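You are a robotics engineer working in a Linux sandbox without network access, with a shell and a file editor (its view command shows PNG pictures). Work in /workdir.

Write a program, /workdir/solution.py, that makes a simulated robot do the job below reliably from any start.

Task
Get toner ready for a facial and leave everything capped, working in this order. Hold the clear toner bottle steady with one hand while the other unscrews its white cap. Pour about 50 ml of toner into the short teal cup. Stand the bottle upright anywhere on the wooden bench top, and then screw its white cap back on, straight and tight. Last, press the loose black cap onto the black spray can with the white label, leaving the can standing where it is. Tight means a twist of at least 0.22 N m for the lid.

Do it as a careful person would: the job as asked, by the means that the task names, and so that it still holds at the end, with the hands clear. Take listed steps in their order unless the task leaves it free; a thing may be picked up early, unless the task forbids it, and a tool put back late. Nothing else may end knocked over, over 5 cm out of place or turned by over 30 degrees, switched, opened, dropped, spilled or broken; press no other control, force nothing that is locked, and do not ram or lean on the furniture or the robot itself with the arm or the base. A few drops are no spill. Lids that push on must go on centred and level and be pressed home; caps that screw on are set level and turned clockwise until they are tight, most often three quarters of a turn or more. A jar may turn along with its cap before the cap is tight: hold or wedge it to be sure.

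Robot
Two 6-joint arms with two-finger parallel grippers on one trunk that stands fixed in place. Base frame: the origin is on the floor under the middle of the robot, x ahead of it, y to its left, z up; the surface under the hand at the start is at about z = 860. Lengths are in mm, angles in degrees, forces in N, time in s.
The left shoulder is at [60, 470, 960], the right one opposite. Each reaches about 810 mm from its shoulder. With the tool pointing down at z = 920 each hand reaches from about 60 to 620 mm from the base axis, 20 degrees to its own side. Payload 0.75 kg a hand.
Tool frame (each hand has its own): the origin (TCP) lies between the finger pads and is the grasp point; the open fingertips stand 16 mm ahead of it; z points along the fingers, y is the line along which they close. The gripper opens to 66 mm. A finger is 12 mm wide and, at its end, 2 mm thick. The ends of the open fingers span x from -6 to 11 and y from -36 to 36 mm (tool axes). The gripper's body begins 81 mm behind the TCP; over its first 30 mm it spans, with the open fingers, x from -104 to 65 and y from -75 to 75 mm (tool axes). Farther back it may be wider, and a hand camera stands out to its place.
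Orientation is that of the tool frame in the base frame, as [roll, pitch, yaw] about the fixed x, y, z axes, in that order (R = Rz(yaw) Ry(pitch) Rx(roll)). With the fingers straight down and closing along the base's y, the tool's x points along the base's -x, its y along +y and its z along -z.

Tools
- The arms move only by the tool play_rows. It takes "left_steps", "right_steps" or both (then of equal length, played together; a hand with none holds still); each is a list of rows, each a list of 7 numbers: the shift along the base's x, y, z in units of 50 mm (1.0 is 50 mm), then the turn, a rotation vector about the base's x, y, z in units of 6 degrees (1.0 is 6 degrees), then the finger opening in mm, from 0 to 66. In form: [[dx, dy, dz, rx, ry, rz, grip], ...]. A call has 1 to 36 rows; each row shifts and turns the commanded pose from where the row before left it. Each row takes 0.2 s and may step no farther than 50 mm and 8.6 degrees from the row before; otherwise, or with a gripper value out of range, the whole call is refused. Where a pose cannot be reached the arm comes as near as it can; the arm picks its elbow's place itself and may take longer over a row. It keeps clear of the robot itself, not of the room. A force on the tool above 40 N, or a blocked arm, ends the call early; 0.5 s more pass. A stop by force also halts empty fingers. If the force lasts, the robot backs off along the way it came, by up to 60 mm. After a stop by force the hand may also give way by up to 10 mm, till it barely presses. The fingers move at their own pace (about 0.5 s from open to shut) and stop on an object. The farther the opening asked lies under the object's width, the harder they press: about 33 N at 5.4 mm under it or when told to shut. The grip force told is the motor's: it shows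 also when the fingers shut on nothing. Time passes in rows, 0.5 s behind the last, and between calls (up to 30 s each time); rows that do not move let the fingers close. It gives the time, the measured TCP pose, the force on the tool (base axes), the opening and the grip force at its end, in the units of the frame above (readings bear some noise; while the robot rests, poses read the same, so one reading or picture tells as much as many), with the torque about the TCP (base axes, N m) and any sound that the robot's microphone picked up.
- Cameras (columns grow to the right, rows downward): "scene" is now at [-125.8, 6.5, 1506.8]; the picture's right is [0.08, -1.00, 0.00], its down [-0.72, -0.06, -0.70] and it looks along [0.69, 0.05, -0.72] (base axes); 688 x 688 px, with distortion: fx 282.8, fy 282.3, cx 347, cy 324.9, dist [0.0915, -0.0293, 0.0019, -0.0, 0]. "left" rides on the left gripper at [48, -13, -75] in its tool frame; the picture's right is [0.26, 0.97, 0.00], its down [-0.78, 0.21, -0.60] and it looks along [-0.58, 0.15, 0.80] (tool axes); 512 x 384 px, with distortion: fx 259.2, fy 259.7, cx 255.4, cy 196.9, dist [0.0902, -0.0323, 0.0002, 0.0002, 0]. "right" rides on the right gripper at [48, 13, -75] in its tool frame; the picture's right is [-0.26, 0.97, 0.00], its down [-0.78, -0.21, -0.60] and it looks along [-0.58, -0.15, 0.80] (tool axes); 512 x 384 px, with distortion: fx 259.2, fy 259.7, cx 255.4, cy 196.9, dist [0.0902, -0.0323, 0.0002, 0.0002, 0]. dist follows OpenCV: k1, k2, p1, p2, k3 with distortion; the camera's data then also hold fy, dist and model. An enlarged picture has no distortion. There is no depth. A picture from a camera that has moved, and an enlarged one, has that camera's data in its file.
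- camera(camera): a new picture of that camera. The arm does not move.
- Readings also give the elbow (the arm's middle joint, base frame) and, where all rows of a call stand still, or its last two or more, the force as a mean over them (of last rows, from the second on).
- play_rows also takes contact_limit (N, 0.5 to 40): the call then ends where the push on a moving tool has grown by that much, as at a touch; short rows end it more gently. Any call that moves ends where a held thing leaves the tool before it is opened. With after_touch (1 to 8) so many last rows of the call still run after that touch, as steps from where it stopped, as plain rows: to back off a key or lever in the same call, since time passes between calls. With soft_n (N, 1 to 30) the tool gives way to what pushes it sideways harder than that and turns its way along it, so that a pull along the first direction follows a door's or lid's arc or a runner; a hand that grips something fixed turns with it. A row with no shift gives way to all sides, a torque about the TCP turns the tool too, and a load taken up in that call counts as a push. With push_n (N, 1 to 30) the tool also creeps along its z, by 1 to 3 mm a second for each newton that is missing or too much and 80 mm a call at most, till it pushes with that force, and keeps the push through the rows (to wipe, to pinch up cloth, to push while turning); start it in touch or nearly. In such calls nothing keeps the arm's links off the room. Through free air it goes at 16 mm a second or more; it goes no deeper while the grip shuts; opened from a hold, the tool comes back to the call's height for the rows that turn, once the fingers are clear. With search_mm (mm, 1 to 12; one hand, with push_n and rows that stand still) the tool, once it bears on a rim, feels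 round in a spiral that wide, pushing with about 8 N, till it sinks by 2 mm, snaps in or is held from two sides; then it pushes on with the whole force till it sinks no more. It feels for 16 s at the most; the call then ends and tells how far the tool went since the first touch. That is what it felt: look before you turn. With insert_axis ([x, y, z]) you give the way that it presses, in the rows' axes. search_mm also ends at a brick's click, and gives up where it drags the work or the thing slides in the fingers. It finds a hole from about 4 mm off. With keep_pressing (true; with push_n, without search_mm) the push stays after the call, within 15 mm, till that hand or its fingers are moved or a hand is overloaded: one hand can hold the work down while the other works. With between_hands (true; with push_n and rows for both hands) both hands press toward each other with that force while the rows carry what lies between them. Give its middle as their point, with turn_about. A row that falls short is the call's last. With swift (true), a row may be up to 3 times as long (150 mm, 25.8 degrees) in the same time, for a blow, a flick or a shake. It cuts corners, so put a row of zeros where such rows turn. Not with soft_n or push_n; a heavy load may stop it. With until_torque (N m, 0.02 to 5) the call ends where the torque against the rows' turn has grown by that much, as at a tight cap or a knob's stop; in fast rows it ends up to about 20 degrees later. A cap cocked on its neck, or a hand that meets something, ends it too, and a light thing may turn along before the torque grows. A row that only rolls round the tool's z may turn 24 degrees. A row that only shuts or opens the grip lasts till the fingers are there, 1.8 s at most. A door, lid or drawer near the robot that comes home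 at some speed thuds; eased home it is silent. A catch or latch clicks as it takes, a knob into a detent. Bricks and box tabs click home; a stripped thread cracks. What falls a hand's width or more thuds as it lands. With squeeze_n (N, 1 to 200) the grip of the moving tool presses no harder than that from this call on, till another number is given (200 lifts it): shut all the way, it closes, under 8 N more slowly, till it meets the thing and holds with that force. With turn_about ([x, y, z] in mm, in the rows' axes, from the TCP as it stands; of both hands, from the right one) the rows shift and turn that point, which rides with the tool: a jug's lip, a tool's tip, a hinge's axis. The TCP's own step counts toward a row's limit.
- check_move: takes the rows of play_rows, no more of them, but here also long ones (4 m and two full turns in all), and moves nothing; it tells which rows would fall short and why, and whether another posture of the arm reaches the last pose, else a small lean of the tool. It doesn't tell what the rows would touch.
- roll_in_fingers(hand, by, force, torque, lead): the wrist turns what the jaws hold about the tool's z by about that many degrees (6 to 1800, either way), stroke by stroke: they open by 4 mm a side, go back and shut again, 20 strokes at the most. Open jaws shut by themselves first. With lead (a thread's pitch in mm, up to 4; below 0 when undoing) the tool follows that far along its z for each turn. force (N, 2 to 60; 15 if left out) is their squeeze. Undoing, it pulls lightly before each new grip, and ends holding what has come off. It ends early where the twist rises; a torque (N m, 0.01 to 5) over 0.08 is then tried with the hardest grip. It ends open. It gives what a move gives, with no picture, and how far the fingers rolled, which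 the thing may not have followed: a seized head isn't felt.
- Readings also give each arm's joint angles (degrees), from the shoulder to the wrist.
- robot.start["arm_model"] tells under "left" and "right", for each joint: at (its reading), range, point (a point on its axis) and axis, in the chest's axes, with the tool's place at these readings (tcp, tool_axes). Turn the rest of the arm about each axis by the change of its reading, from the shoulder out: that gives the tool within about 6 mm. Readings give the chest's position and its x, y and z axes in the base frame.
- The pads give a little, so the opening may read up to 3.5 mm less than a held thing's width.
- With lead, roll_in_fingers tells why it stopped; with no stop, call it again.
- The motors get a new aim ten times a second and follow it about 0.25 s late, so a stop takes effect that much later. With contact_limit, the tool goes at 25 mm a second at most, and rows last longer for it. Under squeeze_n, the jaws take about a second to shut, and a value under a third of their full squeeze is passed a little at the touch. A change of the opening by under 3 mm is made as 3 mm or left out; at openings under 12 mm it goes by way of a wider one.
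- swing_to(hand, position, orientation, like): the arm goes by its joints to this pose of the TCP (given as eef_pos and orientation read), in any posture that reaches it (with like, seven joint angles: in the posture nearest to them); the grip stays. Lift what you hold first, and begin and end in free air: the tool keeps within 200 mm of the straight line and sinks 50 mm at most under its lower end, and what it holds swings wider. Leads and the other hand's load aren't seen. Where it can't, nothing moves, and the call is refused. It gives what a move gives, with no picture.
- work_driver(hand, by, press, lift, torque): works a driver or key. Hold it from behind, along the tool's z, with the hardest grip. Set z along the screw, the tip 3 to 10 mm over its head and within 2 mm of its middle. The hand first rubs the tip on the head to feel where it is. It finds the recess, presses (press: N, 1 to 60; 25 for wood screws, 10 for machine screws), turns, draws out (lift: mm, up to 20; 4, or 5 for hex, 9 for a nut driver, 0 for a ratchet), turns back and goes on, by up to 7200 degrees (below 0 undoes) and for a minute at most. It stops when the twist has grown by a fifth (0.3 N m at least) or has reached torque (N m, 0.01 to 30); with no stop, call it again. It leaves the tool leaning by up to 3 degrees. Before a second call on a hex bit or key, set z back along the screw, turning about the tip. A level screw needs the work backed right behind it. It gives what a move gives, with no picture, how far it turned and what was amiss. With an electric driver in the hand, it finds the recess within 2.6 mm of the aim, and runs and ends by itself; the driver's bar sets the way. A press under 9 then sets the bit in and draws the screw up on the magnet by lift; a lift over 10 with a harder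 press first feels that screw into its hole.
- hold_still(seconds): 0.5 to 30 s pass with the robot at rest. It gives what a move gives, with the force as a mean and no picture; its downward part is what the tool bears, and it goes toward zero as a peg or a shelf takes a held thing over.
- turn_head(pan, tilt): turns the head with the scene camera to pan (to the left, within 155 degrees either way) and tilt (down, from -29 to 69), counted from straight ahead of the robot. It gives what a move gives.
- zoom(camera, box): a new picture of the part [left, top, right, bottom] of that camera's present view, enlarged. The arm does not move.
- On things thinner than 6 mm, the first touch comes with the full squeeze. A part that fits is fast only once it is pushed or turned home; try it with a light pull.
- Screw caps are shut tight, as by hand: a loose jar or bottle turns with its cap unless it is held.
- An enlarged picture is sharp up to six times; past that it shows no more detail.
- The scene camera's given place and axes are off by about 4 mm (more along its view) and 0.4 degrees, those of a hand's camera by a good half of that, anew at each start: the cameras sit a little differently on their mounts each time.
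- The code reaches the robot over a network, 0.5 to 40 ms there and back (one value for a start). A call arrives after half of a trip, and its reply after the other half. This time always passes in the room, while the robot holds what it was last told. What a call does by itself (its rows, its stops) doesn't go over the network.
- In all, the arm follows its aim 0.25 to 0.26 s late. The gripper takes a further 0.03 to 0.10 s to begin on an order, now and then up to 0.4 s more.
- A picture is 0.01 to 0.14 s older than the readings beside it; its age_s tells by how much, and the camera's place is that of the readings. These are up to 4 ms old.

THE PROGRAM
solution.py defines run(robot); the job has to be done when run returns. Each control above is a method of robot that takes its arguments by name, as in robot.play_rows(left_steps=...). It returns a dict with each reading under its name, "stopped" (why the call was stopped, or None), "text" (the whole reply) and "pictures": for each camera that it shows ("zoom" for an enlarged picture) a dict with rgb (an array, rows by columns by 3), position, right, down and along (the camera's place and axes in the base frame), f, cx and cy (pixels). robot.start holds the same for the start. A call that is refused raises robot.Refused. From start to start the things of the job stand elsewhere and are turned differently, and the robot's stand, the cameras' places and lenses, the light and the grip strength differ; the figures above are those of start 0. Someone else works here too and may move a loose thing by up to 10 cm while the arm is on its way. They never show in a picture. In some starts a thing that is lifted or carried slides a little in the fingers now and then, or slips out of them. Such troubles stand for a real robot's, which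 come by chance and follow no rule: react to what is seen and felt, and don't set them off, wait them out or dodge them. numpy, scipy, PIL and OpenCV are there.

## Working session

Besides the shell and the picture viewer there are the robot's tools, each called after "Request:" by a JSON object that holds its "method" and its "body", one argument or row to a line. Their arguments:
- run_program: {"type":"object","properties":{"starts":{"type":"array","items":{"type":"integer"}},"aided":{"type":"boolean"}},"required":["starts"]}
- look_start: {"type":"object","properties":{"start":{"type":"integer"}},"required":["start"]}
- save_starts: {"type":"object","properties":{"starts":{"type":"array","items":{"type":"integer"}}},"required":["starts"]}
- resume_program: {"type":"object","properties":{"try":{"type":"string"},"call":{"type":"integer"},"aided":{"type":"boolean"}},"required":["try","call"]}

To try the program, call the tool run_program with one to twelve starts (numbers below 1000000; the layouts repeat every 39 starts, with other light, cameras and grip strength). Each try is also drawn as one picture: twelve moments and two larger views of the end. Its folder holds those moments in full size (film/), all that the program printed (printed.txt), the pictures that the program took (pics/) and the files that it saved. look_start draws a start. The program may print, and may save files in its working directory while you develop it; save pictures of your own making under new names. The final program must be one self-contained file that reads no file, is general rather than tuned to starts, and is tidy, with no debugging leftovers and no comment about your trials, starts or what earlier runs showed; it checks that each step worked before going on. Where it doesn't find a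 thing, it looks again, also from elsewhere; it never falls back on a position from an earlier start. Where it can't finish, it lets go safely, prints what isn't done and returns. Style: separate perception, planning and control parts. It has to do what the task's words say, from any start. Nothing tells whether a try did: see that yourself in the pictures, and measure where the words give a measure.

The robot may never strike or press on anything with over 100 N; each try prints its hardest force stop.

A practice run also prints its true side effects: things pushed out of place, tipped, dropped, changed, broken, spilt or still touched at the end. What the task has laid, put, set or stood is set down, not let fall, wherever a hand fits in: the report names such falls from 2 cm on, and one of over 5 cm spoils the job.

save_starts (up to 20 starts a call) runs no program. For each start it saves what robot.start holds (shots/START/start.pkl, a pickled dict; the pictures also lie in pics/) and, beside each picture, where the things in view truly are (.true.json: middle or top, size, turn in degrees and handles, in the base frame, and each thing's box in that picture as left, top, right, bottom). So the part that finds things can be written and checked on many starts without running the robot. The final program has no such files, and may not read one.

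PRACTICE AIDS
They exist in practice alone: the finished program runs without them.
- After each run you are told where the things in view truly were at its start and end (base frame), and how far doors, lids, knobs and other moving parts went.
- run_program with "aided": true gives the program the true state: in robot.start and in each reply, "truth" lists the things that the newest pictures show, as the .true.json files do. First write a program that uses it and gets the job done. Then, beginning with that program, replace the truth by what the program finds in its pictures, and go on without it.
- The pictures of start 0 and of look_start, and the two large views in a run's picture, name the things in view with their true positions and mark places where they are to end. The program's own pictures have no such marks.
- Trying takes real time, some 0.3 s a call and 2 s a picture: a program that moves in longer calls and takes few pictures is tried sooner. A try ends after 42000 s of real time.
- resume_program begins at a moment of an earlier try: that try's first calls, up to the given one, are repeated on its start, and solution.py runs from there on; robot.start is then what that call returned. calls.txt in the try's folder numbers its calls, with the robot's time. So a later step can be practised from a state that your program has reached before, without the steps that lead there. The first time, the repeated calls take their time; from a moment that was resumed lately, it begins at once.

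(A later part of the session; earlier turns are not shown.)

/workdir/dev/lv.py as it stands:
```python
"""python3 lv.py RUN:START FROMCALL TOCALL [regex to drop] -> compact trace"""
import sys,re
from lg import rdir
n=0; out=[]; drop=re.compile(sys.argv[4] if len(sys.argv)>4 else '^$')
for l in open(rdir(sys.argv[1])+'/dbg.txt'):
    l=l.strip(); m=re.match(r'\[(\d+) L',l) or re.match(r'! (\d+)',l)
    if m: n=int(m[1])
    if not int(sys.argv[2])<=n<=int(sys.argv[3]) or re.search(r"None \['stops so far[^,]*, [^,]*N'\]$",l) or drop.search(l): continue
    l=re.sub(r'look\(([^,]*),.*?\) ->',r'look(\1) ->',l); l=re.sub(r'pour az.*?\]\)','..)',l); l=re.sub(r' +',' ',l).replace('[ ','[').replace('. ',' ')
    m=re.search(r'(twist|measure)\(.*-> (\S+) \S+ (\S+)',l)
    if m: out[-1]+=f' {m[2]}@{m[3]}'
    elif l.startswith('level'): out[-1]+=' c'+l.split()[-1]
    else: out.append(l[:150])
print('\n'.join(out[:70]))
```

```bash
cd /workdir/dev; ls; wc -l src/*.py; ls ../runs | tail -5
```

```text
aimlib.py
b.txt
b0.txt
b1.txt
bm.py
bm2.py
cam.py
cups.py
dv.py
e0.py
e1.py
e10.py
e11.py
e12.py
e13.py
e14.py
e15.py
e16.py
e17.py
e18.py
e19.py
e2.py
e20.py
e21.py
e22.py
e23.py
e24.py
e25.py
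e26.py
e27.py
e3.py
e4.py
e5.py
e6.py
e7.py
e8.py
e9.py
ed.py
finglib.py
first_full_solution.py
hull.npy
lg.py
lib0.py
lv.py
m0.png
m12.png
m24.png
m36.png
meas.pkl
mk.sh
mont.py
mv.py
pourlib.py
r26.sh
reg.py
res0.pkl
res1.pkl
sm.py
src
src_old1
src_run030
src_run034
src_run041
src_run042
src_run044
src_run047
st_cal0.pkl
st_can0.pkl
st_half0.pkl
st_held0.pkl
st_off0.pkl
st_oncap0.pkl
st_over0.pkl
st_tilt0.pkl
sv.py
t1.py
t10.py
t11.py
t12.py
t13.py
t14.py
t15.py
t16.py
t17.py
t18.py
t19.py
t2.py
t20.py
t21.py
t22.py
t23.py
t24.py
t25.py
t26.py
t27.py
t28.py
t29.py
t3.py
t30.py
t31.py
t32.py
t33.py
t34.py
t35.py
t36.py
t37.py
t38.py
t39.py
t4.py
t40.py
t41.py
t42.py
t43.py
t44.py
t45.py
t46.py
t47.py
t48.py
t49.py
t5.py
t50.py
t51.py
t52.py
t53.py
t54.py
t55.py
t56.py
t57.py
t58.py
t59.py
t6.py
t60.py
t61.py
t62.py
t63.py
t64.py
t65.py
t66.py
t7.py
t8.py
t9.py
ties0.pkl
truth.py
unused.py
unw0.pkl
unw1.pkl
v.png
v1.png
   296 src/a_geom.py
   202 src/b_bench.py
   201 src/c_shapes.py
   124 src/d_find.py
   194 src/d_world.py
   425 src/e_plan.py
   179 src/f_rig.py
   223 src/g_hands.py
   326 src/h_job.py
    85 src/z_dbg.py
  2255 total
047_start2062
047_start2063
047_start2064
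047_start2065
047_start2066
```

```bash
cd /workdir/dev; cat src/h_job.py
```

```text
# ======================================================================================
# The job
# ======================================================================================

class Job(Hands):
    """The steps of the job. Each can be begun again with everything standing on the bench."""

    WANTED_ML = 50.0
    HIGHEST_HOLD = 100.0  # on the bottle; above this the fingers are on its sloping shoulder
    STROKE, LEAD = 150.0, 0.012  # degrees that a stroke turns the cap, and mm that it rises for each
    LEAST_TURN = 190.0  # degrees that a straight cap turns at the least before it is tight
    TIGHT, WRIST_FRICTION = 0.28, 0.06  # N m

    def __init__(self, robot):
        super().__init__(robot)
        self.bottle, self.poured, self.watched_cup = BOTTLE, 0.0, None

    # ---- the bottle and its cap

    def steady_bottle(self):
        """Has the left hand hold the bottle as it stands where the right hand can work on it."""
        shape, planner = self.bottle, self.planner
        if self.steadies("left"):
            return
        for _ in range(3):
            if not self.world.loads["left"]:
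                self.refresh(shape)
                if planner.steadying(shape):
                    self.take(shape, lambda: planner.steadying(shape))
                    self.rig.relax("left")
                    self.rig.lean("left", 5)
                    return
                self.lift(self.take(shape, lambda: planner.take("left", shape, (10, 20, 30, 40))))
            self.set_down("left", planner.work_spot)
        raise Trouble("the bottle does not stay within the right hand's reach")

    def sight(self, shape, seat):
        """The pose of a part at this height on the steadied bottle, or None if it isn't there."""
        return self.eyes.look_at_part(shape, standing(self.world.held_pose("left").p, seat), (BOTTLE, OPEN_BOTTLE))

    def reach_for_lid(self, wound):
        """Brings the right fingers around the cap on the steadied bottle, the wrist wound up by so much."""
        lid = self.sight(LID, LID_SEAT)
        neck = (lid or self.world.held_pose("left")).p
        way = self.approach(lambda: plan_of(self.planner.turning(neck, self.world.body("left"), wound)))
        self.rig.grip("right", GRASPS[LID].opening)
        self.rig.move("right", way.tool, mm=6, within=0.8)
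        return way.tool

    def wind_back(self, tool):
        """Lets go of the cap and turns the wrist back to `tool` for another stroke."""
        rig, joints = self.rig, self.rig.joints("right")
        rig.grip("right", 40)
        rig.roll("right", joints[5] - rig.arms["right"].solve(tool, joints, margin=0.0)[5], rate=22)
        rig.settle("right", tool, 0.8)

    def lid_comes_off(self):
        """Draws the cap upward; if the bottle rises with it, the cap is let down again."""
        rig = self.rig
        tools = {hand: rig.pose(hand) for hand in HANDS}
        rig.move("right", tools["right"].shifted(22 * UP), mm=3)
        rises = {hand: rig.pose(hand).p[2] - tools[hand].p[2] for hand in HANDS}
        if rises["right"] - rises["left"] > 6:
            return True
        rig.move("right", tools["right"], mm=3)
        return False

    def unscrew(self):
        rig, world = self.rig, self.world
        tool = self.reach_for_lid(self.STROKE / 2)
        for stroke in range(8):
            if stroke:
                self.wind_back(tool.shifted(min(stroke, 2) * self.STROKE * self.LEAD * UP))
            self.close("right", LID)
            rig.roll("right", self.STROKE, rise=self.STROKE * self.LEAD)
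            if stroke >= 2 and self.lid_comes_off():
                self.bottle = OPEN_BOTTLE
                world.loads = {"left": Load(OPEN_BOTTLE, world.loads["left"].grip), "right": nominal_load(LID, 90)}
                return self.lift("right", tool.p[2] + 44 - rig.pose("right").p[2])
        raise Trouble("the white cap does not come off")

    def uncap(self):
        """Leaves the white cap on the bench. After a mishap, a look tells whether it is still on the bottle."""
        self.steady_bottle()
        if self.bottle is OPEN_BOTTLE and not self.sight(LID, LID_SEAT):
            return self.refresh(LID)
        self.world.places.pop(LID, None)
        self.unscrew()
        self.set_down("right", lambda: self.planner.put_aside("right"))
        self.stand_back("right")

    # ---- the pour

    def aim_pour(self):
        """Brings the bottle beside the cup and the right camera where it looks in; gives the plan of the pour."""
        for _ in range(3):
            plan = self.approach(self.planner.pour, CUP)
            self.travel("right", plan.lookout)
            if not self.refresh(CUP):
                self.watched_cup = self.eyes.cup_in_view("right", plan.cup)
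                if self.watched_cup:
                    return plan
            self.stand_back("right")
        raise Trouble("the cup does not stay in view")

    def tip(self, plan, start, end, rate):
        tilts = np.linspace(start, end, 1 + int(np.ceil(abs(end - start) / rate)))[1:]
        self.rig.follow("left", [plan.tool(tilt) for tilt in tilts])

    def measure(self, running=False):
        """Millilitres in the cup; 0 if the level doesn't show."""
        volume = self.eyes.volume("right", self.watched_cup, covered=50 if running else 25)
        if volume is None:
            raise Trouble("the cup is no longer under the bottle")
        return volume

    def run_toner(self, plan, tilt):
        """Tips the bottle on from `tilt` for a slow stream, and upright as the cup gets its measure; gives the last tilt."""
        history, unseen = [], unseen_volume(self.watched_cup, self.rig.lens("right").pose.p)
        longest_step = np.clip((self.WANTED_ML - unseen) / 25, 0.3, 1.0)
        try:
            while tilt < Pour.TILTS[-1]:
                volume = self.measure(running=True)
                if volume > 0:
                    history.append((self.rig.reading["t"], volume))
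                elif history and history[-1][1] > 20:
                    break
                flow = np.polyfit(*np.transpose(history[-3:]), 1)[0] if len(history) > 1 else 3.0 * (volume > self.poured + 2)
                missing = self.WANTED_ML - volume
                if missing < 0.9 + 1.1 * flow:
                    break
                step = np.clip(0.35 * (np.clip(missing / 4, 1.2, 3.0) - flow), -1.0, longest_step)
                self.rig.follow("left", [plan.tool(tilt + step)])
                tilt += step
            return tilt
        finally:
            if self.holds("left"):
                self.tip(plan, tilt, 50, 6)
                self.tip(plan, 50, 0, 4)

    def pour(self):
        if self.poured > self.WANTED_ML - 4:
            return
        if self.world.loads["left"] is None:
            self.take(OPEN_BOTTLE, lambda: self.planner.take("left", OPEN_BOTTLE, (10, 20)))
        self.lift("left")
        plan, tilt = self.aim_pour(), 58
        for _ in range(6):
            volume = self.measure() or self.measure()
            if volume < self.poured - 8:
                raise Trouble("the toner's level is lost from view")
            self.poured = volume
            if volume > self.WANTED_ML - 4:
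                return self.stand_back("right")
            for start, end in ((0, 35), (35, tilt)):
                self.check_hold("left", ("scene", "right"))
                load = self.world.loads["left"]
                if start == 0 and load.grip.inverse().p[2] > self.HIGHEST_HOLD:
                    raise Trouble("the bottle has slid too far to pour from")
                plan.fit_to(load)
                self.tip(plan, start, end, 3)
            tilt = self.run_toner(plan, tilt) - 5
        raise Trouble("not enough toner comes out of the bottle")

    # ---- closing the bottle

    def lid_over(self, neck, height, azimuth):
        return holding(self.world.loads["right"], neck.p, height, azimuth)

    def lower_lid(self, neck, azimuth):
        """Lowers the held cap from just above the neck; tells whether it has slid down over it."""
        rig = self.rig
        for aim, enough in ((MOUTH - 6, MOUTH - 3), (LID_SEAT + 1, LID_SEAT + 7)):
            rig.move("right", self.lid_over(neck, aim, azimuth), mm=2)
            for _ in range(2):
                if self.lid_height() > enough:
                    rig.lean("right", 1.5)
            if self.lid_height() > enough:
                return False
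        return True

    def lid_height(self):
        return self.world.held_pose("right").p[2] - BENCH_Z

    def seat_lid(self):
        """Sets the held cap over the neck by eye. A landing on the rim tells the cap's height and how the arm drifts."""
        rig, world, drift = self.rig, self.world, np.zeros(3)
        neck = self.sight(COLLAR, COLLAR_SEAT) or world.held_pose("left")
        azimuth = self.approach(lambda: self.planner.lid_azimuth(neck.p)).tool.azimuth
        self.check_hold("right", ("scene", "right"))
        for aside in [0 * UP] * 3 + [about_z(bearing) @ [1.5, 0, 0] for bearing in (0, 120, 240, 60, 180, 300)]:
            rig.move("right", self.lid_over(neck, MOUTH + 6, azimuth), mm=5, within=0.8)
            neck = self.sight(COLLAR, COLLAR_SEAT) or neck
            self.eyes.check_grip("right", spread=(2, 2, 0.2, 1, 1))
            aim = neck.shifted(aside - drift)
            rig.move("right", self.lid_over(aim, MOUTH + 3, azimuth), mm=3, within=0.5)
            if self.lower_lid(aim, azimuth):
                return
            drift = 0.7 * (world.held_pose("right").p - aim.p) * [1, 1, 0]
            if abs(self.lid_height() - MOUTH) < 3:
                world.slide("right", MOUTH - self.lid_height())
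        raise Trouble("the white cap does not go onto the neck")

    def tighten(self, tool):
        """Turns the cap clockwise until it resists enough or the bottle turns along; gives the angle that took."""
        rig, twists, turned = self.rig, [], 0.0
        for _ in range(6):
            self.close("right", LID)
            end, step = turned + self.STROKE, 6.0
            while turned < end:
                rig.roll("right", -step, rise=-step * self.LEAD, rate=5)
                turned += step
                twists.append(rig.twist("right") - self.WRIST_FRICTION)
                if min(twists[-2:]) > self.TIGHT and len(twists) > 1 or np.sum(np.array(twists[-12:]) > 0.8 * self.TIGHT) > 9:
                    return turned
                step = 12.0 if twists[-1] < 0.05 else 3.0
            self.wind_back(tool)
        raise Trouble("the white cap does not get tight")

    def start_lid(self):
        """Sets the cap on the neck and gives it a first stroke; gives the tool pose for the next one."""
        rig, world = self.rig, self.world
        self.lift(self.take(LID, lambda: self.planner.take("right", LID, (90,))))
        self.seat_lid()
        grip = world.loads["right"].grip
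        self.bottle, world.loads = BOTTLE, {"left": Load(BOTTLE, world.loads["left"].grip), "right": None}
        rig.roll("right", -self.STROKE, rise=-self.STROKE * self.LEAD, rate=8, about=grip)
        tool = lid_tool(rig.arms["right"], (rig.pose("right") @ grip).p, -self.STROKE / 2)
        self.wind_back(tool)
        return tool

    def recap(self):
        """Screws the cap on. One that may sit askew, or that binds after too short a turn, is first taken off again."""
        if self.bottle is BOTTLE:
            self.uncap()
        self.steady_bottle()
        if self.tighten(self.start_lid()) < self.LEAST_TURN - self.STROKE:
            raise Trouble("the white cap sits askew")
        self.rig.relax("right")

    # ---- the can

    def fetch_cap(self):
        """Takes the black cap, by way of a handier spot if no hand can bring it to the can in one go; gives the hand."""
        planner = self.planner
        self.refresh(CAN)
        self.refresh(CAP)
        if planner.take_cap() is None:
            hand = self.take(CAP, lambda: planner.take_cap(for_can=False))
            self.lift(hand)
            self.set_down(hand, lambda: planner.put_aside(hand, near=on_bench([380, self.world.places[CAN].p[1]])))
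            self.let_go()
        hand = self.take(CAP, planner.take_cap)
        self.lift(hand)
        return hand

    def aim_cap(self, hand, azimuth):
        """Holds the black cap over the can; gives the point to aim at so that, by eye, it is centred."""
        can = self.world.places[CAN].p
        self.rig.move(hand, holding(self.world.loads[hand], can, CAP_HOVER, azimuth), mm=6, within=1.0)
        self.check_hold(hand)
        held = self.world.held_pose(hand)
        rim = self.eyes.look_at_part(CAP_RIM, held, (CAP,), (3, 3, 0.3, 0.3, 0.3), reaches=(3.5, 2, 1))
        return can + held.p - rim.p if rim and rim.gap_to(held)[0] < 6 else can

    def press_cap(self, hand, aim, azimuth):
        """Lowers the held cap onto the can and presses harder and harder; tells whether it has snapped home."""
        rig, world = self.rig, self.world
        with suppress(Stopped):
            rig.move(hand, holding(world.loads[hand], aim, CAP_REST + 4, azimuth), mm=4, within=0.6)
            rig.move(hand, holding(world.loads[hand], aim, CAP_REST, azimuth), mm=2)
            for _ in range(18):
                astride = world.held_pose(hand).p[2] > BENCH_Z + CAP_REST + 12
                if "snap" in rig.sounds or astride or np.linalg.norm(rig.force(hand)) > 35:
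                    break
                rig.lean(hand, 2.5)
            rig.relax(hand)
        return "snap" in rig.sounds

    def fit_cap(self, hand):
        """Sets the black cap on the can and presses it home, a little to one side if it doesn't catch."""
        rig, world = self.rig, self.world
        azimuth = self.approach(lambda: self.planner.cap_over_can(hand), CAN).tool.azimuth
        aim, rig.sounds = self.aim_cap(hand, azimuth), ""
        for aside in ((0, 0), (2.5, 0), (-2.5, 0), (1.2, 2.2), (1.2, -2.2), (-1.2, 2.2), (-1.2, -2.2), (5, 0)):
            if self.press_cap(hand, aim[:2] + aside, azimuth):
                world.places[CAPPED_CAN] = world.places.pop(CAN)
                return self.release(hand, GRASPS[CAP].opening)
            self.lift(hand, 4)
        self.lift(hand, CAP_HOVER - CAP_REST)
        raise Trouble("the black cap does not snap onto the can")

    def cap_can(self):
        if CAPPED_CAN not in self.world.places:
            self.let_go()
            self.fit_cap(self.fetch_cap())
        self.let_go()
        self.refresh(CAPPED_CAN)

    # ---- all of it

    def attempt(self, step, tries=4):
        """Does a step, and after a mishap clears the hands and begins it again; tells whether it got done."""
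        for count in range(tries):
            try:
                if count:
                    self.let_go()
                step()
                return True
            except Exception as trouble:
                print(f"{step.__name__}: {trouble}")
        return False

    def do(self):
        steps = [(self.survey, "finding the things"), (self.uncap, "unscrewing the white cap"), (self.pour, "pouring the toner"),
                 (self.recap, "screwing the white cap back on"), (self.cap_can, "pressing the black cap onto the can")]
        for index, (step, _) in enumerate(steps):
            if not self.attempt(step):
                self.attempt(self.let_go, tries=2)
                print("Not done: " + "; ".join(name for _, name in steps[index:]) + ".")
                return
        print(f"Done: about {self.poured:.0f} ml of toner are in the cup, and bottle and can are capped.")


def run(robot):
    Job(robot).do()
```

```bash
cd /workdir/dev; cat src/g_hands.py; cat src/f_rig.py
```

```text
# ======================================================================================
# Control: finding, taking and setting down
# ======================================================================================

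class Hands:
    """Handles the things on the bench, and keeps the world in step with what it does."""

    PARKED = np.array([-28.0, -29, 100, 0, 109, -28])
    # Outlooks of the left hand, mirrored for the right one: x, y, z, turn from straight out, pitch and roll.
    OUTLOOKS = [(200, 590, 1150, -28, 90, 0), (400, 480, 1130, 0, 80, 0), (330, 330, 1090, 0, 90, -60),
                (300, 60, 1090, 0, 90, 0), (420, 160, 1090, 0, 80, 90), (330, 40, 1090, 0, 80, -90),
                (400, 60, 1130, 20, 25, 100), (330, 180, 1130, -25, 20, -120), (440, 300, 1110, -20, 45, 120)]

    def __init__(self, robot):
        self.rig = Rig(robot)
        self.world = World(self.rig)
        self.eyes, self.planner = Eyes(self.rig, self.world), Planner(self.rig, self.world)
        self.out_of_sight = set()

    # ---- looking about

    def outlooks(self, hand):
        arm = self.rig.arms[hand]
        for x, y, z, aside, pitch, roll in self.OUTLOOKS:
            point = np.array([x, y * arm.side, z])
            axes = tool_axes(self.planner.radial(hand, point) + aside * arm.side, pitch, roll * arm.side)
            q = arm.solve(Pose(point, axes), np.array([45, 0, 100, 0, 60 if pitch > 40 else -30, roll]))
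            if q is not None:
                yield q

    def survey(self):
        """Calibrates arms and cameras against the bench, and finds the things of the job and the clutter."""
        rig, calibration, shots = self.rig, self.rig.calibration, []
        for hand in HANDS:
            rig.swing(hand, self.PARKED)
        tiles = self.eyes.tiles()
        calibration.grain_map = GrainMap(tiles)
        for hand in HANDS:
            for q in self.outlooks(hand):
                try:
                    rig.swing(hand, q)
                except rig.robot.Refused:
                    continue
                rig.wait(0.5)
                shots.append((hand, rig.joints(hand), rig.picture(hand).picture))
                calibration.add(*shots[-1])
            rig.glide(hand, [self.PARKED], 6.0)
        calibration.weed()
        if min(map(calibration.count, HANDS)) < 3:
            raise Trouble("the hand cameras could not be matched to the bench")
        tiles = [calibration.scene_view(tile.picture) for tile in tiles]
        self.world.clutter = Clutter(tiles + [calibration.hand_view(*shot) for shot in shots])
        for shape in (BOTTLE, CUP, CAN, CAP):
            self.note(shape, self.eyes.search(shape, tiles, Eyes.TILES))
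        self.world.clutter.settle(self.world.places)

    def note(self, shape, guess):
        """Takes a close look at a likely place of a thing; tells whether it is there."""
        pose = guess and self.eyes.look(shape, guess)
        if pose:
            self.world.places[shape] = pose
            self.out_of_sight.discard(shape)
        return bool(pose)

    def find(self, shape):
        """Looks for a thing near its last place, then all over with the arms out of the way."""
        last = self.world.places.get(shape)
        if last and self.note(shape, self.eyes.search_around(shape, last.p)):
            return True
        for hand in HANDS:
            self.stand_back(hand)
        return self.note(shape, last) or self.note(shape, self.eyes.search(shape, self.eyes.tiles(), Eyes.TILES))

    def find_by_hand(self, shape):
        for hand in HANDS:
            if not self.world.loads[hand]:
                for q in self.outlooks(hand):
                    self.travel(hand, q, lowest=200)
                    view = self.rig.picture(hand)
                    centre = meet_level(view.pose.p, view.pose.axis, BENCH_Z)
                    if view.pose.axis[2] < -0.5 and self.note(shape, self.eyes.search(shape, [view], [centre], 200)):
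                        self.stand_back(hand)
                        return True
                self.stand_back(hand)
        return False

    def refresh(self, target=None):
        """Checks that things are where they were, the target closely, and finds those that aren't.

        Tells whether any has moved. If none has, the arms end where they began.
        """
        places, lasts = self.world.places, dict(self.world.places)
        joints = {hand: self.rig.joints(hand) for hand in HANDS}
        for shape in self.eyes.doubtful(self.out_of_sight | {target}):
            if not (self.note(shape, lasts[shape]) or self.find(shape)):
                self.out_of_sight.add(shape)
        if target and not (self.note(target, lasts.get(target)) or self.find(target) or self.find_by_hand(target)):
            raise Trouble(f"the {target.name} is not to be found")
        if target and target not in lasts:
            self.world.clutter.settle({target: places[target]})
            return True
        if any(last.gap_to(places[shape])[0] > (5 if shape is target else 8) for shape, last in lasts.items()):
            return True
        for hand in HANDS:
            self.travel(hand, joints[hand])
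        return False

    # ---- moving

    def travel(self, hand, goal, lowest=40):
        if np.abs(goal - self.rig.joints(hand)).max() < 1.5:
            return
        for start, *way in self.planner.route(hand, goal, lowest):
            if np.abs(way[-1] - start).max() > 0.3:
                self.rig.glide(hand, way, 3.5 if self.world.loads[hand] or min(start[2], way[-1][2]) < 60 else 6.0)

    def stand_back(self, hand):
        """Takes an arm out of the scene camera's way, unless it is steadying something."""
        if not self.world.loads[hand]:
            self.travel(hand, self.PARKED, lowest=200)
        elif not self.steadies(hand):
            self.travel(hand, self.planner.swung_out(hand))

    def steadies(self, hand):
        return bool(self.world.loads[hand]) and self.world.held_pose(hand).p[2] < BENCH_Z + 6

    def approach(self, plan, target=None):
        """Takes a hand to the beginning of a plan, and plans anew if things have moved meanwhile."""
        hidden = target in self.world.places and not self.eyes.shows(target)
        self.refresh(None if hidden else target)
        for _ in range(5):
            way = plan()
            if way is None:
                raise Trouble(f"there is no room to get at {'the ' + target.name if target else 'a free spot'}")
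            self.travel(way.hand, way.joints)
            if not self.refresh(target):
                return way
        raise Trouble("things keep moving")

    # ---- taking and setting down

    def close(self, hand, shape):
        self.rig.grip(hand, SHUT)
        if abs(self.rig.width(hand) - GRASPS[shape].width) > 4:
            raise Trouble(f"the {hand} hand has missed the {shape.name}")

    def holds(self, hand):
        load = self.world.loads[hand]
        return bool(load) and self.rig.width(hand) > GRASPS[load.shape].narrowest

    def carries(self, hand):
        """Whether a hand bears its load: it has neither lost it nor let it slide down onto the bench."""
        if self.holds(hand) and not self.steadies(hand):
            self.check_hold(hand)
        return self.holds(hand) and not self.steadies(hand)

    def take(self, shape, plan):
        """Closes a hand on a standing thing; gives that hand."""
        rig, grasp = self.rig, GRASPS[shape]
        way = self.approach(plan, shape)
        hand, place = way.hand, self.world.places[shape]
        rig.grip(hand, grasp.opening)
        rig.move(hand, Pose(place.apply([0, 0, grasp.height]), way.tool.R), mm=10, within=1.0)
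        self.close(hand, shape)
        tool = rig.pose(hand)
        grip = tool.inverse() @ Pose(self.world.places.pop(shape).p, about_z(tool.azimuth) @ place.R)
        self.world.loads[hand] = Load(shape, Pose(grip.p * [1, 0, 1], grip.R))
        return hand

    def lift(self, hand, height=LIFT):
        self.rig.move(hand, self.rig.pose(hand).shifted(height * UP), mm=8)
        self.check_hold(hand)

    def check_hold(self, hand, cameras=("scene",)):
        shape = self.world.loads[hand].shape
        if not self.holds(hand):
            raise Trouble(f"the {shape.name} has left the {hand} hand")
        if shape is CAP:  # black between black fingers, it doesn't show well enough for more
            self.eyes.check_slide(hand)
        else:
            self.eyes.check_grip(hand, cameras)

    def set_down(self, hand, plan):
        """Stands the held thing on the bench and draws the hand back."""
        way = self.approach(plan)
        spot = (way.tool @ self.world.loads[hand].grip).p
        self.check_hold(hand)
        self.rig.move(hand, holding(self.world.loads[hand], spot, -1.5, way.tool.azimuth), mm=4)
        shape = self.world.loads[hand].shape
        self.leave(hand)
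        self.refresh(shape)

    def release(self, hand, opening=OPEN):
        """Opens the hand and draws it back along its fingers."""
        self.world.loads[hand] = None
        self.rig.grip(hand, opening)
        tool, joints = self.rig.pose(hand), self.rig.joints(hand)
        for distance in (80, 60, 45, 25) if tool.axis[2] > -0.95 else (45, 25):
            path = self.rig.arms[hand].trace(tool.line_to(backed(tool, distance)), joints, jump=20)
            if path and path[-1][2] > LEAST_ELBOW - 3:
                return self.rig.move(hand, backed(tool, distance))

    def leave(self, hand):
        """Leaves the held thing where it is, under the hand."""
        shape = self.world.loads[hand].shape
        self.world.places[shape] = standing(self.world.held_pose(hand).p)
        self.release(hand, GRASPS[shape].opening)

    def let_go(self):
        """Sets down whatever is held, and takes both hands clear."""
        if self.world.clutter is None:  # until the survey is through, the hands stay high above the bench
            return
        for hand in ("right", "left"):
            if self.carries(hand):
                self.set_down(hand, lambda: self.planner.put_aside(hand))
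            elif self.world.loads[hand]:
                self.leave(hand)
            elif self.planner.clearance([self.world.body(hand)], others=[self.world.body(OTHER[hand])]) < 12:
                self.release(hand, np.clip(self.rig.width(hand) + 18, max(self.rig.opening[hand], GRASPS[LID].opening), OPEN))
            self.stand_back(hand)
            self.rig.grip(hand, OPEN)


# ======================================================================================
# Control: motions and pictures in true coordinates
# ======================================================================================

ROW_UNITS = np.repeat([50.0, 6.0], 3)
ROWS_PER_CALL = 36


def pose_read(reading, hand):
    axes = Rotation.from_euler("xyz", reading[hand + "_orientation"], degrees=True).as_matrix()
    return Pose(np.array(reading[hand + "_eef_pos"]), axes)


class Rig:
    """The robot with its calibration applied."""

    def __init__(self, robot):
        self.robot, self.reading = robot, robot.start
        self.arms = {hand: Arm(robot.start, hand) for hand in HANDS}
        self.calibration = Calibration(self.arms)
        self.opening = dict.fromkeys(HANDS, OPEN)
        self.command = {hand: self.read_pose(hand) for hand in HANDS}
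        self.pictures = robot.start["pictures"]
        self.mounts = {hand: self.read_pose(hand).inverse() @ View(self.pictures[hand]).given for hand in HANDS}
        self.sounds = ""

    # ---- readings

    def joints(self, hand):
        return np.array(self.reading[hand + "_joint angles"])[Arm.JOINTS]

    def fine_joints(self, hand):
        return self.arms[hand].unread(self.read_pose(hand), self.joints(hand))

    def read_pose(self, hand):
        return pose_read(self.reading, hand)

    def pose(self, hand):
        return self.arms[hand].correction(self.joints(hand)) @ self.read_pose(hand)

    def width(self, hand):
        return self.reading[hand + "_grip_width"]

    def force(self, hand):
        return np.array(self.reading[hand + "_contact_force"])

    def twist(self, hand):
        """The torque that resists a clockwise turn of the hand."""
        return -np.dot(self.reading[hand + "_torque"], self.read_pose(hand).axis)

    # ---- motions

    def call(self, control, **arguments):
        reply = getattr(self.robot, control)(**arguments)
        self.sounds += "".join(line for line in reply["text"].splitlines() if line.startswith("heard"))
        if "left_eef_pos" in reply:
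            self.reading = reply
        return reply

    def wait(self, seconds):
        self.call("hold_still", seconds=seconds)

    def play(self, hand, poses):
        """Commands poses, as the robot reads them, a row each."""
        for first in range(0, len(poses), ROWS_PER_CALL):
            way = [self.command[hand], *poses[first:first + ROWS_PER_CALL]]
            rows = [[*(a.step_to(b) / ROW_UNITS).tolist(), self.opening[hand]] for a, b in zip(way, way[1:])]
            reply = self.call("play_rows", **{hand + "_steps": rows})
            if reply["stopped"] or "out of reach" in reply["text"]:
                self.command[hand] = self.read_pose(hand)
                raise Stopped(f"the {hand} arm stopped: {reply['stopped'] or 'out of reach'}")
            self.command[hand] = way[-1]

    def lead(self, hand):
        """The joints, and by how much their commands lead them."""
        q = self.fine_joints(hand)
        return q, self.arms[hand].unread(self.command[hand], q) - q

    def play_joints(self, hand, path, nudge=False):
        """Plays a path of joint readings, each command leading its joint by the drag that it will meet."""
        arm, poses = self.arms[hand], [self.command[hand]]
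        start, lead = self.lead(hand)
        for before, q in zip([start, *path], path):
            low, high = arm.drag(q)
            if nudge:
                lead = np.clip(lead + 0.7 * (q - before), low - 0.6, high + 0.6)
            else:
                lead = np.clip(lead + 6 * (q - before), low, high)
            poses += poses[-1].line_to(arm.read_pose(q + lead), 45, 8)
        self.play(hand, poses[1:])

    def swing(self, hand, q):
        pose = self.arms[hand].read_pose(q)
        reply = self.call("swing_to", hand=hand, position=pose.p.tolist(), like=np.insert(q, 2, 0.0).tolist(),
                          orientation=Rotation.from_matrix(pose.R).as_euler("xyz", degrees=True).tolist())
        self.command[hand] = self.read_pose(hand) if reply["stopped"] else pose
        if reply["stopped"]:
            raise Stopped(f"the {hand} arm stopped: {reply['stopped']}")

    def glide(self, hand, way, pace):
        """Goes through free air by these joint readings, at up to `pace` degrees a row."""
        start, goal = self.joints(hand), way[-1]
        if start[4] * goal[4] < 0:
            try:
                return self.swing(hand, goal)
            except self.robot.Refused:  # rows get past the straight wrist only while it is not rolled
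                way = [start * [1, 1, 1, 0, 1, 0], goal * [1, 1, 1, 0, 1, 0], goal]
        self.play_joints(hand, [q for a, b in zip([start, *way], way) for q in joint_line(a, b, pace)])
        if np.abs(self.joints(hand) - goal).max() > 1.5:  # the robot's aim is not the one kept here: set it anew
            self.swing(hand, goal)

    def follow(self, hand, poses):
        path = self.arms[hand].trace(poses, self.joints(hand), margin=0.0)
        if path is None:
            raise Trouble(f"the {hand} arm cannot follow its path")
        self.play_joints(hand, path)

    def move(self, hand, goal, mm=12.0, within=None):
        """Straight move at up to `mm` a row; with `within` the rest error is then worked off."""
        self.follow(hand, self.pose(hand).line_to(goal, mm))
        if within:
            self.settle(hand, goal, within)

    def settle(self, hand, goal, within):
        """Nudges the hand till it is `within` mm of the goal sideways, and about twice that in height."""
        for _ in range(8):
            path = self.arms[hand].trace([goal], self.joints(hand), jump=8, margin=0.0)
            if path is None or np.linalg.norm(self.pose(hand).step_to(goal) * [1, 1, 0.4, 0.5, 0.5, 0.5]) < within:
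                return
            self.play_joints(hand, path, nudge=True)

    def roll(self, hand, angle, rise=0.0, rate=12.0, about=Pose(np.zeros(3), about_y(180))):
        """Turns the hand anticlockwise about the z axis of `about` (tool's frame), rising along it."""
        count = int(np.ceil(abs(angle) / rate))
        self.play(hand, [self.command[hand] @ about @ Pose(rise * k * UP, about_z(angle * k)) @ about.inverse()
                         for k in np.arange(1, count + 1) / count])

    def lean(self, hand, newtons):
        """Presses down harder by so much."""
        arm, (q, lead) = self.arms[hand], self.lead(hand)
        self.play(hand, self.command[hand].line_to(arm.read_pose(q + lead + arm.give(q, -newtons * UP)), 3, 1))

    def relax(self, hand):
        """Takes the pressure off: commands the hand to stay where it is."""
        arm, q = self.arms[hand], self.fine_joints(hand)
        self.play(hand, self.command[hand].line_to(arm.read_pose(q + np.mean(arm.drag(q), 0)), 5, 1))

    def grip(self, hand, opening):
        if opening != self.opening[hand]:
            self.opening[hand] = float(opening)
            self.play(hand, [self.command[hand]] * 3)

    # ---- pictures

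    def _view(self, camera, picture):
        if camera == "scene":
            return self.calibration.scene_view(picture)
        return self.calibration.hand_view(camera, self.joints(camera), picture)

    def picture(self, camera):
        return self._view(camera, self.call("camera", camera=camera)["pictures"][camera])

    def lens(self, camera):
        """What the camera would see now, without taking a picture."""
        view = self._view(camera, self.pictures[camera])
        if camera == "scene":
            return view
        return view.at(self.arms[camera].camera_pose(self.joints(camera), self.read_pose(camera) @ self.mounts[camera]))

    def zoom(self, camera, point, radius):
        """An enlarged picture of a ball in space."""
        lens = self.lens(camera)
        pixels = lens.project(point + radius * np.r_[lens.pose.R.T[:2], -lens.pose.R.T[:2]])
        half = lens.size / 2 * np.clip(np.max(np.ptp(pixels, axis=0) / lens.size), 1 / 6, 1)
        middle = np.clip((pixels.min(0) + pixels.max(0)) / 2, half, lens.size - half)
        box = np.clip(np.r_[middle - half, middle + half], 0, np.r_[lens.size, lens.size])
        return self._view(camera, self.call("zoom", camera=camera, box=box.tolist())["pictures"]["zoom"])
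```

```bash
cd /workdir/dev; python3 lv.py 47:2056 388 604 'lean\(' | cut -c1-220 | head -90
```

```text
[388 L156 t418] lift(right)
L157 check_slide(right) -> None grip[18 -0 29.4] tilt0.0 mid[385.8 -149.4 51.4] trueNone
[390 L157 t419] fit_cap(right)
L159 look(spray can) -> [495.6 -138.2 -0 ] trueNone
L159 cap_over_can(right) -> right q[36 18 76 2 58 -1.] [496.2 -137.7 126 ] az37
L161 look(spray can) -> [495.4 -138.1 -0 ] trueNone
L162 check_slide(right) -> None grip[18 -0 29.4] tilt0.2 mid[495.3 -137.6 159.5] trueNone
L163 look_at_part(black cap's rim,[495.4 -137.6 135 ],(black cap),.) -> [494.9 -136.2 135 ] trueNone
[399 L163 t426] press_cap(right,[495.9 -139.6],37.30)
[426 L163 t454] lift(right,4)
L164 check_slide(right) -> None grip[18 -0 29.4] tilt1.6 mid[497.2 -139.4 110.7] trueNone
[428 L164 t455] press_cap(right,[498.4 -139.6],37.30)
[457 L164 t484] lift(right,4)
L165 check_slide(right) -> None grip[18 -0 29.4] tilt1.9 mid[498.7 -137.4 110.4] trueNone
[459 L165 t484] press_cap(right,[493.4 -139.6],37.30)
[485 L165 t510] lift(right,4)
L166 check_slide(right) -> None grip[18 -0 29.4] tilt2.0 mid[494.4 -138.1 109.3] trueNone
[487 L166 t510] press_cap(right,[497.1 -137.4],37.30)
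[516 L166 t539] lift(right,4)
L167 check_slide(right) -> None grip[18 -0 29.4] tilt2.2 mid[497.2 -139 105.6] trueNone
[518 L167 t539] press_cap(right,[497.1 -141.8],37.30)
[547 L167 t568] lift(right,4)
L168 check_slide(right) -> None grip[18 -0 29.4] tilt2.4 mid[497.9 -143.8 103.3] trueNone
[549 L168 t569] press_cap(right,[494.7 -137.4],37.30)
[578 L168 t598] lift(right,4)
L169 check_slide(right) -> None grip[18 -0 29.4] tilt2.3 mid[494.3 -136.8 106.3] trueNone
[580 L169 t598] press_cap(right,[494.7 -141.8],37.30)
! 601 play_rows None ['heard: snap']
[602 L169 t620] release(right,58)
[604 L169 t623] let_go()
L171 look(capped can) -> [494.3 -139.8 -0 ] trueNone
end 609 630.1 [0.2, 0.2, 0.2, 0.1, 0.2, 0.1, 0.4, 0.2, 0.2, 0.3, 0.1, 0.1, 0.2, 0.3, 0.2, 0.1, 0.2]
{}
{}
{}
{}
{}
```

```bash
cd /workdir/dev; python3 lv.py 47:2056 399 604 'zzzz' | cut -c1-200 | awk 'NR<=32 || NR>=175' | head -80; ls ../runs/047_start2056 ../runs/047_start2056/pics | tail -30; cat lv.py
```

```text
[399 L163 t426] press_cap(right,[495.9 -139.6],37.30)
L163 lean(right,2.50) -> None right [497.1 -139.3 123.8] F[-6.2 -3.2 2.4] w42.8 ff32.9
L163 lean(right,2.50) -> None right [497.2 -139.4 123.8] F[-0.6 0.8 7.4] w42.8 ff32.7
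L163 lean(right,2.50) -> None right [497.2 -139.3 123.8] F[-9 -6.2 4.3] w42.8 ff33.5
L163 lean(right,2.50) -> None right [497.2 -139.3 123.8] F[-4.8 -2.8 10 ] w42.8 ff33.0
L163 lean(right,2.50) -> None right [497.3 -139.4 123.8] F[-6.7 -4.2 11.1] w42.8 ff32.9
L163 lean(right,2.50) -> None right [497.2 -139.5 123.8] F[-11.7 -8.2 9.5] w42.8 ff32.7
L163 lean(right,2.50) -> None right [497.3 -139.5 123.8] F[2.6 1.7 21.8] w42.8 ff32.8
L163 lean(right,2.50) -> None right [497.4 -139.5 123.8] F[-0.1 0.4 21.6] w42.8 ff33.3
L163 lean(right,2.50) -> None right [497.4 -139.4 123.8] F[0.5 0.6 24.6] w42.8 ff33.0
L163 lean(right,2.50) -> None right [497.5 -139.5 123.8] F[-1.1 -1.2 27.1] w42.8 ff32.9
L163 lean(right,2.50) -> None right [497.6 -139.5 123.7] F[1.2 2.3 30.9] w42.8 ff32.6
L163 lean(right,2.50) -> None right [497.5 -139.6 123.8] F[-13.2 -8.2 21.3] w42.8 ff33.0
L163 lean(right,2.50) -> None right [497.6 -139.6 123.7] F[1.9 1.6 34.4] w42.8 ff32.9
L163 lean(right,2.50) -> None right [497.5 -139.6 123.2] F[0.5 0.7 34 ] w42.8 ff33.3
L163 lean(right,2.50) -> None right [497.4 -139.7 122.9] F[3.8 2.6 34.6] w42.8 ff32.8
L163 lean(right,2.50) -> None right [497.3 -139.7 121.5] F[-2.1 -1 33.9] w42.8 ff32.4
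L163 lean(right,2.50) -> None right [497 -140.2 116.6] F[-6.6 -4.5 30.6] w43.0 ff33.2
L163 lean(right,2.50) -> None right [497 -140 113.9] F[1.2 -0.1 36.1] w43.0 ff32.4
[426 L163 t454] lift(right,4)
L164 check_slide(right) -> None grip[18 -0 29.4] tilt1.6 mid[497.2 -139.4 110.7] trueNone
[428 L164 t455] press_cap(right,[498.4 -139.6],37.30)
L164 lean(right,2.50) -> None right [499.5 -138 122.6] F[0.1 -1.2 4.7] w42.8 ff32.9
L164 lean(right,2.50) -> None right [499.1 -138.4 118.4] F[-0.6 -1.1 4.8] w42.8 ff32.6
L164 lean(right,2.50) -> None right [498.5 -138.5 114.5] F[4.3 1.7 6.4] w42.8 ff33.0
L164 lean(right,2.50) -> None right [498.3 -138.6 113.1] F[-1.6 -1.1 6.9] w42.8 ff33.0
L164 lean(right,2.50) -> None right [498.4 -138.6 113 ] F[-5 -3.3 7.4] w42.8 ff32.3
L164 lean(right,2.50) -> None right [498.4 -138.6 113 ] F[-2.3 -2.6 10.3] w42.8 ff33.1
L164 lean(right,2.50) -> None right [498.4 -138.6 113 ] F[-0.7 -1.1 14.8] w42.8 ff32.5
L164 lean(right,2.50) -> None right [498.4 -138.6 113 ] F[1 0.4 16.1] w42.8 ff32.7
L164 lean(right,2.50) -> None right [498.4 -138.6 113.1] F[-6.3 -4.1 14.3] w42.8 ff33.0
L164 lean(right,2.50) -> None right [498.5 -138.6 113 ] F[1.6 1.5 22.7] w42.8 ff33.5
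431_zoom.json
431_zoom.png
432_zoom.json
432_zoom.png
433_zoom.json
433_zoom.png
436_zoom.json
436_zoom.png
437_zoom.json
437_zoom.png
439_zoom.json
439_zoom.png
440_zoom.json
440_zoom.png
470_zoom.json
470_zoom.png
503_zoom.json
503_zoom.png
532_zoom.json
532_zoom.png
564_zoom.json
564_zoom.png
596_zoom.json
596_zoom.png
628_zoom.json
628_zoom.png
657_zoom.json
657_zoom.png
658_zoom.json
658_zoom.png
"""python3 lv.py RUN:START FROMCALL TOCALL [regex to drop] -> compact trace"""
import sys,re
from lg import rdir
n=0; out=[]; drop=re.compile(sys.argv[4] if len(sys.argv)>4 else '^$')
for l in open(rdir(sys.argv[1])+'/dbg.txt'):
    l=l.strip(); m=re.match(r'\[(\d+) L',l) or re.match(r'! (\d+)',l)
    if m: n=int(m[1])
    if not int(sys.argv[2])<=n<=int(sys.argv[3]) or re.search(r"None \['stops so far[^,]*, [^,]*N'\]$",l) or drop.search(l): continue
    l=re.sub(r'look\(([^,]*),.*?\) ->',r'look(\1) ->',l); l=re.sub(r'pour az.*?\]\)','..)',l); l=re.sub(r' +',' ',l).replace('[ ','[').replace('. ',' ')
    m=re.search(r'(twist|measure)\(.*-> (\S+) \S+ (\S+)',l)
    if m: out[-1]+=f' {m[2]}@{m[3]}'
    elif l.startswith('level'): out[-1]+=' c'+l.split()[-1]
    else: out.append(l[:150])
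print('\n'.join(out[:70]))
```

```bash
cd /workdir/dev; python3 lv.py 47:2056 456 520 'zzzz' | cut -c1-110 | awk 'NR%2==1' | head -30; echo ...; python3 lv.py 47:2056 578 604 'zzzz' | cut -c1-110 | head -30; grep -n "CAP_REST\|CAP_HOVER\|^CAP\b\|CAP_RIM\|LID_SEAT =\|MOUTH =" src/*.py | head -20
```

```text
[457 L164 t484] lift(right,4)
[459 L165 t484] press_cap(right,[493.4 -139.6],37.30)
L165 lean(right,2.50) -> None right [494.1 -138.3 117.9] F[-4.5 -3.6 0.2] w42.8 ff33.1
L165 lean(right,2.50) -> None right [493.2 -138.6 112 ] F[-5.9 -5.5 3.2] w42.8 ff33.0
L165 lean(right,2.50) -> None right [493.4 -138.5 111.9] F[-2.7 -2.7 9.6] w42.8 ff32.8
L165 lean(right,2.50) -> None right [493.4 -138.6 112 ] F[-9.7 -7.5 8.7] w42.8 ff32.6
L165 lean(right,2.50) -> None right [493.5 -138.5 112 ] F[-10.7 -9.3 12.8] w42.8 ff32.6
L165 lean(right,2.50) -> None right [493.6 -138.5 111.9] F[-0.3 0.4 25.3] w42.8 ff33.0
L165 lean(right,2.50) -> None right [493.7 -138.5 111.8] F[4.8 3.3 31.5] w42.8 ff32.2
[485 L165 t510] lift(right,4)
[487 L166 t510] press_cap(right,[497.1 -137.4],37.30)
L166 lean(right,2.50) -> None right [496.5 -136.9 123.8] F[-8.8 -4.9 1.1] w42.8 ff32.8
L166 lean(right,2.50) -> None right [497.6 -138.4 115.9] F[-3.8 -3.7 3.4] w42.8 ff32.4
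L166 lean(right,2.50) -> None right [496.8 -138.7 111.6] F[-1.6 -0.8 7.3] w42.8 ff33.0
L166 lean(right,2.50) -> None right [497 -138.8 111.6] F[-2.4 -1.9 8.4] w42.8 ff32.3
L166 lean(right,2.50) -> None right [496.9 -138.8 111.5] F[1.1 1.3 16.5] w42.8 ff32.8
L166 lean(right,2.50) -> None right [496.9 -138.9 111.5] F[0.9 1.2 20.8] w42.8 ff32.5
L166 lean(right,2.50) -> None right [497 -138.9 111.5] F[-7 -3.4 19.9] w42.8 ff32.4
L166 lean(right,2.50) -> None right [497 -139 111.5] F[-4.6 -3.7 24.7] w42.8 ff32.6
L166 lean(right,2.50) -> None right [496.9 -139.1 111.2] F[-3.9 -2.6 29.4] w42.8 ff32.7
L167 check_slide(right) -> None grip[18 -0 29.4] tilt2.2 mid[497.2 -139 105.6] trueNone
L167 lean(right,2.50) -> None right [498.7 -141.3 121.7] F[-4.5 -3.1 1.7] w42.8 ff32.5
L167 lean(right,2.50) -> None right [498.5 -141.7 114.9] F[0.3 -0.4 4.3] w42.8 ff33.2
L167 lean(right,2.50) -> None right [497.6 -142.4 110.8] F[0.8 0 9.3] w42.8 ff33.0
L167 lean(right,2.50) -> None right [497.7 -142.4 110.7] F[3.2 1.8 15.3] w42.8 ff33.3
L167 lean(right,2.50) -> None right [497.8 -142.4 110.8] F[0.5 0.7 19.3] w42.8 ff32.7
L167 lean(right,2.50) -> None right [497.9 -142.4 110.8] F[-1.2 -1.3 22.1] w42.8 ff32.7
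L167 lean(right,2.50) -> None right [498 -142.4 110.7] F[8.4 5.8 30.3] w42.8 ff32.3
L167 lean(right,2.50) -> None right [498 -142.5 110.6] F[2.7 3.6 32 ] w42.8 ff32.5
L167 lean(right,2.50) -> None right [497.9 -142.5 110.3] F[-3.3 -3.4 29.7] w42.8 ff33.1
...
[578 L168 t598] lift(right,4)
L169 check_slide(right) -> None grip[18 -0 29.4] tilt2.3 mid[494.3 -136.8 106.3] trueNone
[580 L169 t598] press_cap(right,[494.7 -141.8],37.30)
L169 lean(right,2.50) -> None right [496.3 -139.6 124.5] F[0.6 0.6 4.9] w42.6 ff32.4
L169 lean(right,2.50) -> None right [495.4 -139.6 119.8] F[-3.6 -2.7 2.6] w42.6 ff32.4
L169 lean(right,2.50) -> None right [494.5 -140.2 116.4] F[-1.7 -0.3 3.8] w42.6 ff32.4
L169 lean(right,2.50) -> None right [494.6 -140.5 112.9] F[-2 -0.9 2.4] w42.6 ff32.8
L169 lean(right,2.50) -> None right [493.7 -140.5 110.1] F[-4.5 -4.3 2.5] w42.6 ff32.2
L169 lean(right,2.50) -> None right [493.4 -140.1 109.9] F[-0.6 -0.3 7.3] w42.6 ff31.7
L169 lean(right,2.50) -> None right [493.6 -140.2 109.9] F[-1.9 -2.3 8.5] w42.6 ff32.2
L169 lean(right,2.50) -> None right [493.8 -140 109.7] F[-5.4 -2.6 8.9] w42.6 ff32.8
L169 lean(right,2.50) -> None right [493.8 -140 109.7] F[-1.3 -1 12 ] w42.6 ff32.9
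L169 lean(right,2.50) -> None right [493.5 -139.9 109.6] F[0.5 1.7 14.1] w42.6 ff32.6
! 601 play_rows None ['heard: snap']
L169 lean(right,2.50) -> None right [493.6 -139.8 109.1] F[-1.9 -1.7 16.7] w42.6 ff32.3
[602 L169 t620] release(right,58)
[604 L169 t623] let_go()
L171 look(capped can) -> [494.3 -139.8 -0 ] trueNone
end 609 630.1 [0.2, 0.2, 0.2, 0.1, 0.2, 0.1, 0.4, 0.2, 0.2, 0.3, 0.1, 0.1, 0.2, 0.3, 0.2, 0.1, 0.2]
{}
{}
{}
{}
{}
src/c_shapes.py:82:COLLAR_SEAT, LID_SEAT, MOUTH = 119.0, 123.0, 138.0
src/c_shapes.py:96:CAP = Shape("black cap", [(0, 21.6), (48.8, 21.6)], [Band(4, 22, MATT_BLACK), Band(28, 48, MATT_BLACK)],
src/c_shapes.py:98:CAP_RIM = Shape("black cap's rim", [(0, 21.6), (20, 21.6)], [], [Side(2, 18, DARK), Ring(21.6, 1.6, -1, DARK)])
src/e_plan.py:12:CAP_HOVER, CAP_REST = 134.0, 91.5
src/e_plan.py:401:            tool = holding(load, can, CAP_REST, azimuth)
src/e_plan.py:402:            down = self.assess(hand, [holding(load, can, CAP_HOVER + 6, azimuth), tool], grasp.opening, load, bend, (CAN, CAP), others)
src/e_plan.py:407:            seen = visible_share(CAP_RIM, standing(can, CAP_HOVER + 6), scene, self.world.hider((CAP,), [body]))
src/h_job.py:260:        self.rig.move(hand, holding(self.world.loads[hand], can, CAP_HOVER, azimuth), mm=6, within=1.0)
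src/h_job.py:263:        rim = self.eyes.look_at_part(CAP_RIM, held, (CAP,), (3, 3, 0.3, 0.3, 0.3), reaches=(3.5, 2, 1))
src/h_job.py:270:            rig.move(hand, holding(world.loads[hand], aim, CAP_REST + 4, azimuth), mm=4, within=0.6)
src/h_job.py:271:            rig.move(hand, holding(world.loads[hand], aim, CAP_REST, azimuth), mm=2)
src/h_job.py:273:                astride = world.held_pose(hand).p[2] > BENCH_Z + CAP_REST + 12
src/h_job.py:290:        self.lift(hand, CAP_HOVER - CAP_REST)
src/z_dbg.py:7:TN={BOTTLE:'toner bottle',OPEN_BOTTLE:'toner bottle',LID:'lid',CUP:'mixing cup',CAN:'deodorant can',CAPPED_CAN:'deodorant can',CAP:'deodorant can cap',CAP_RIM:'deodorant can cap',COLLAR:'toner bottle'}
```

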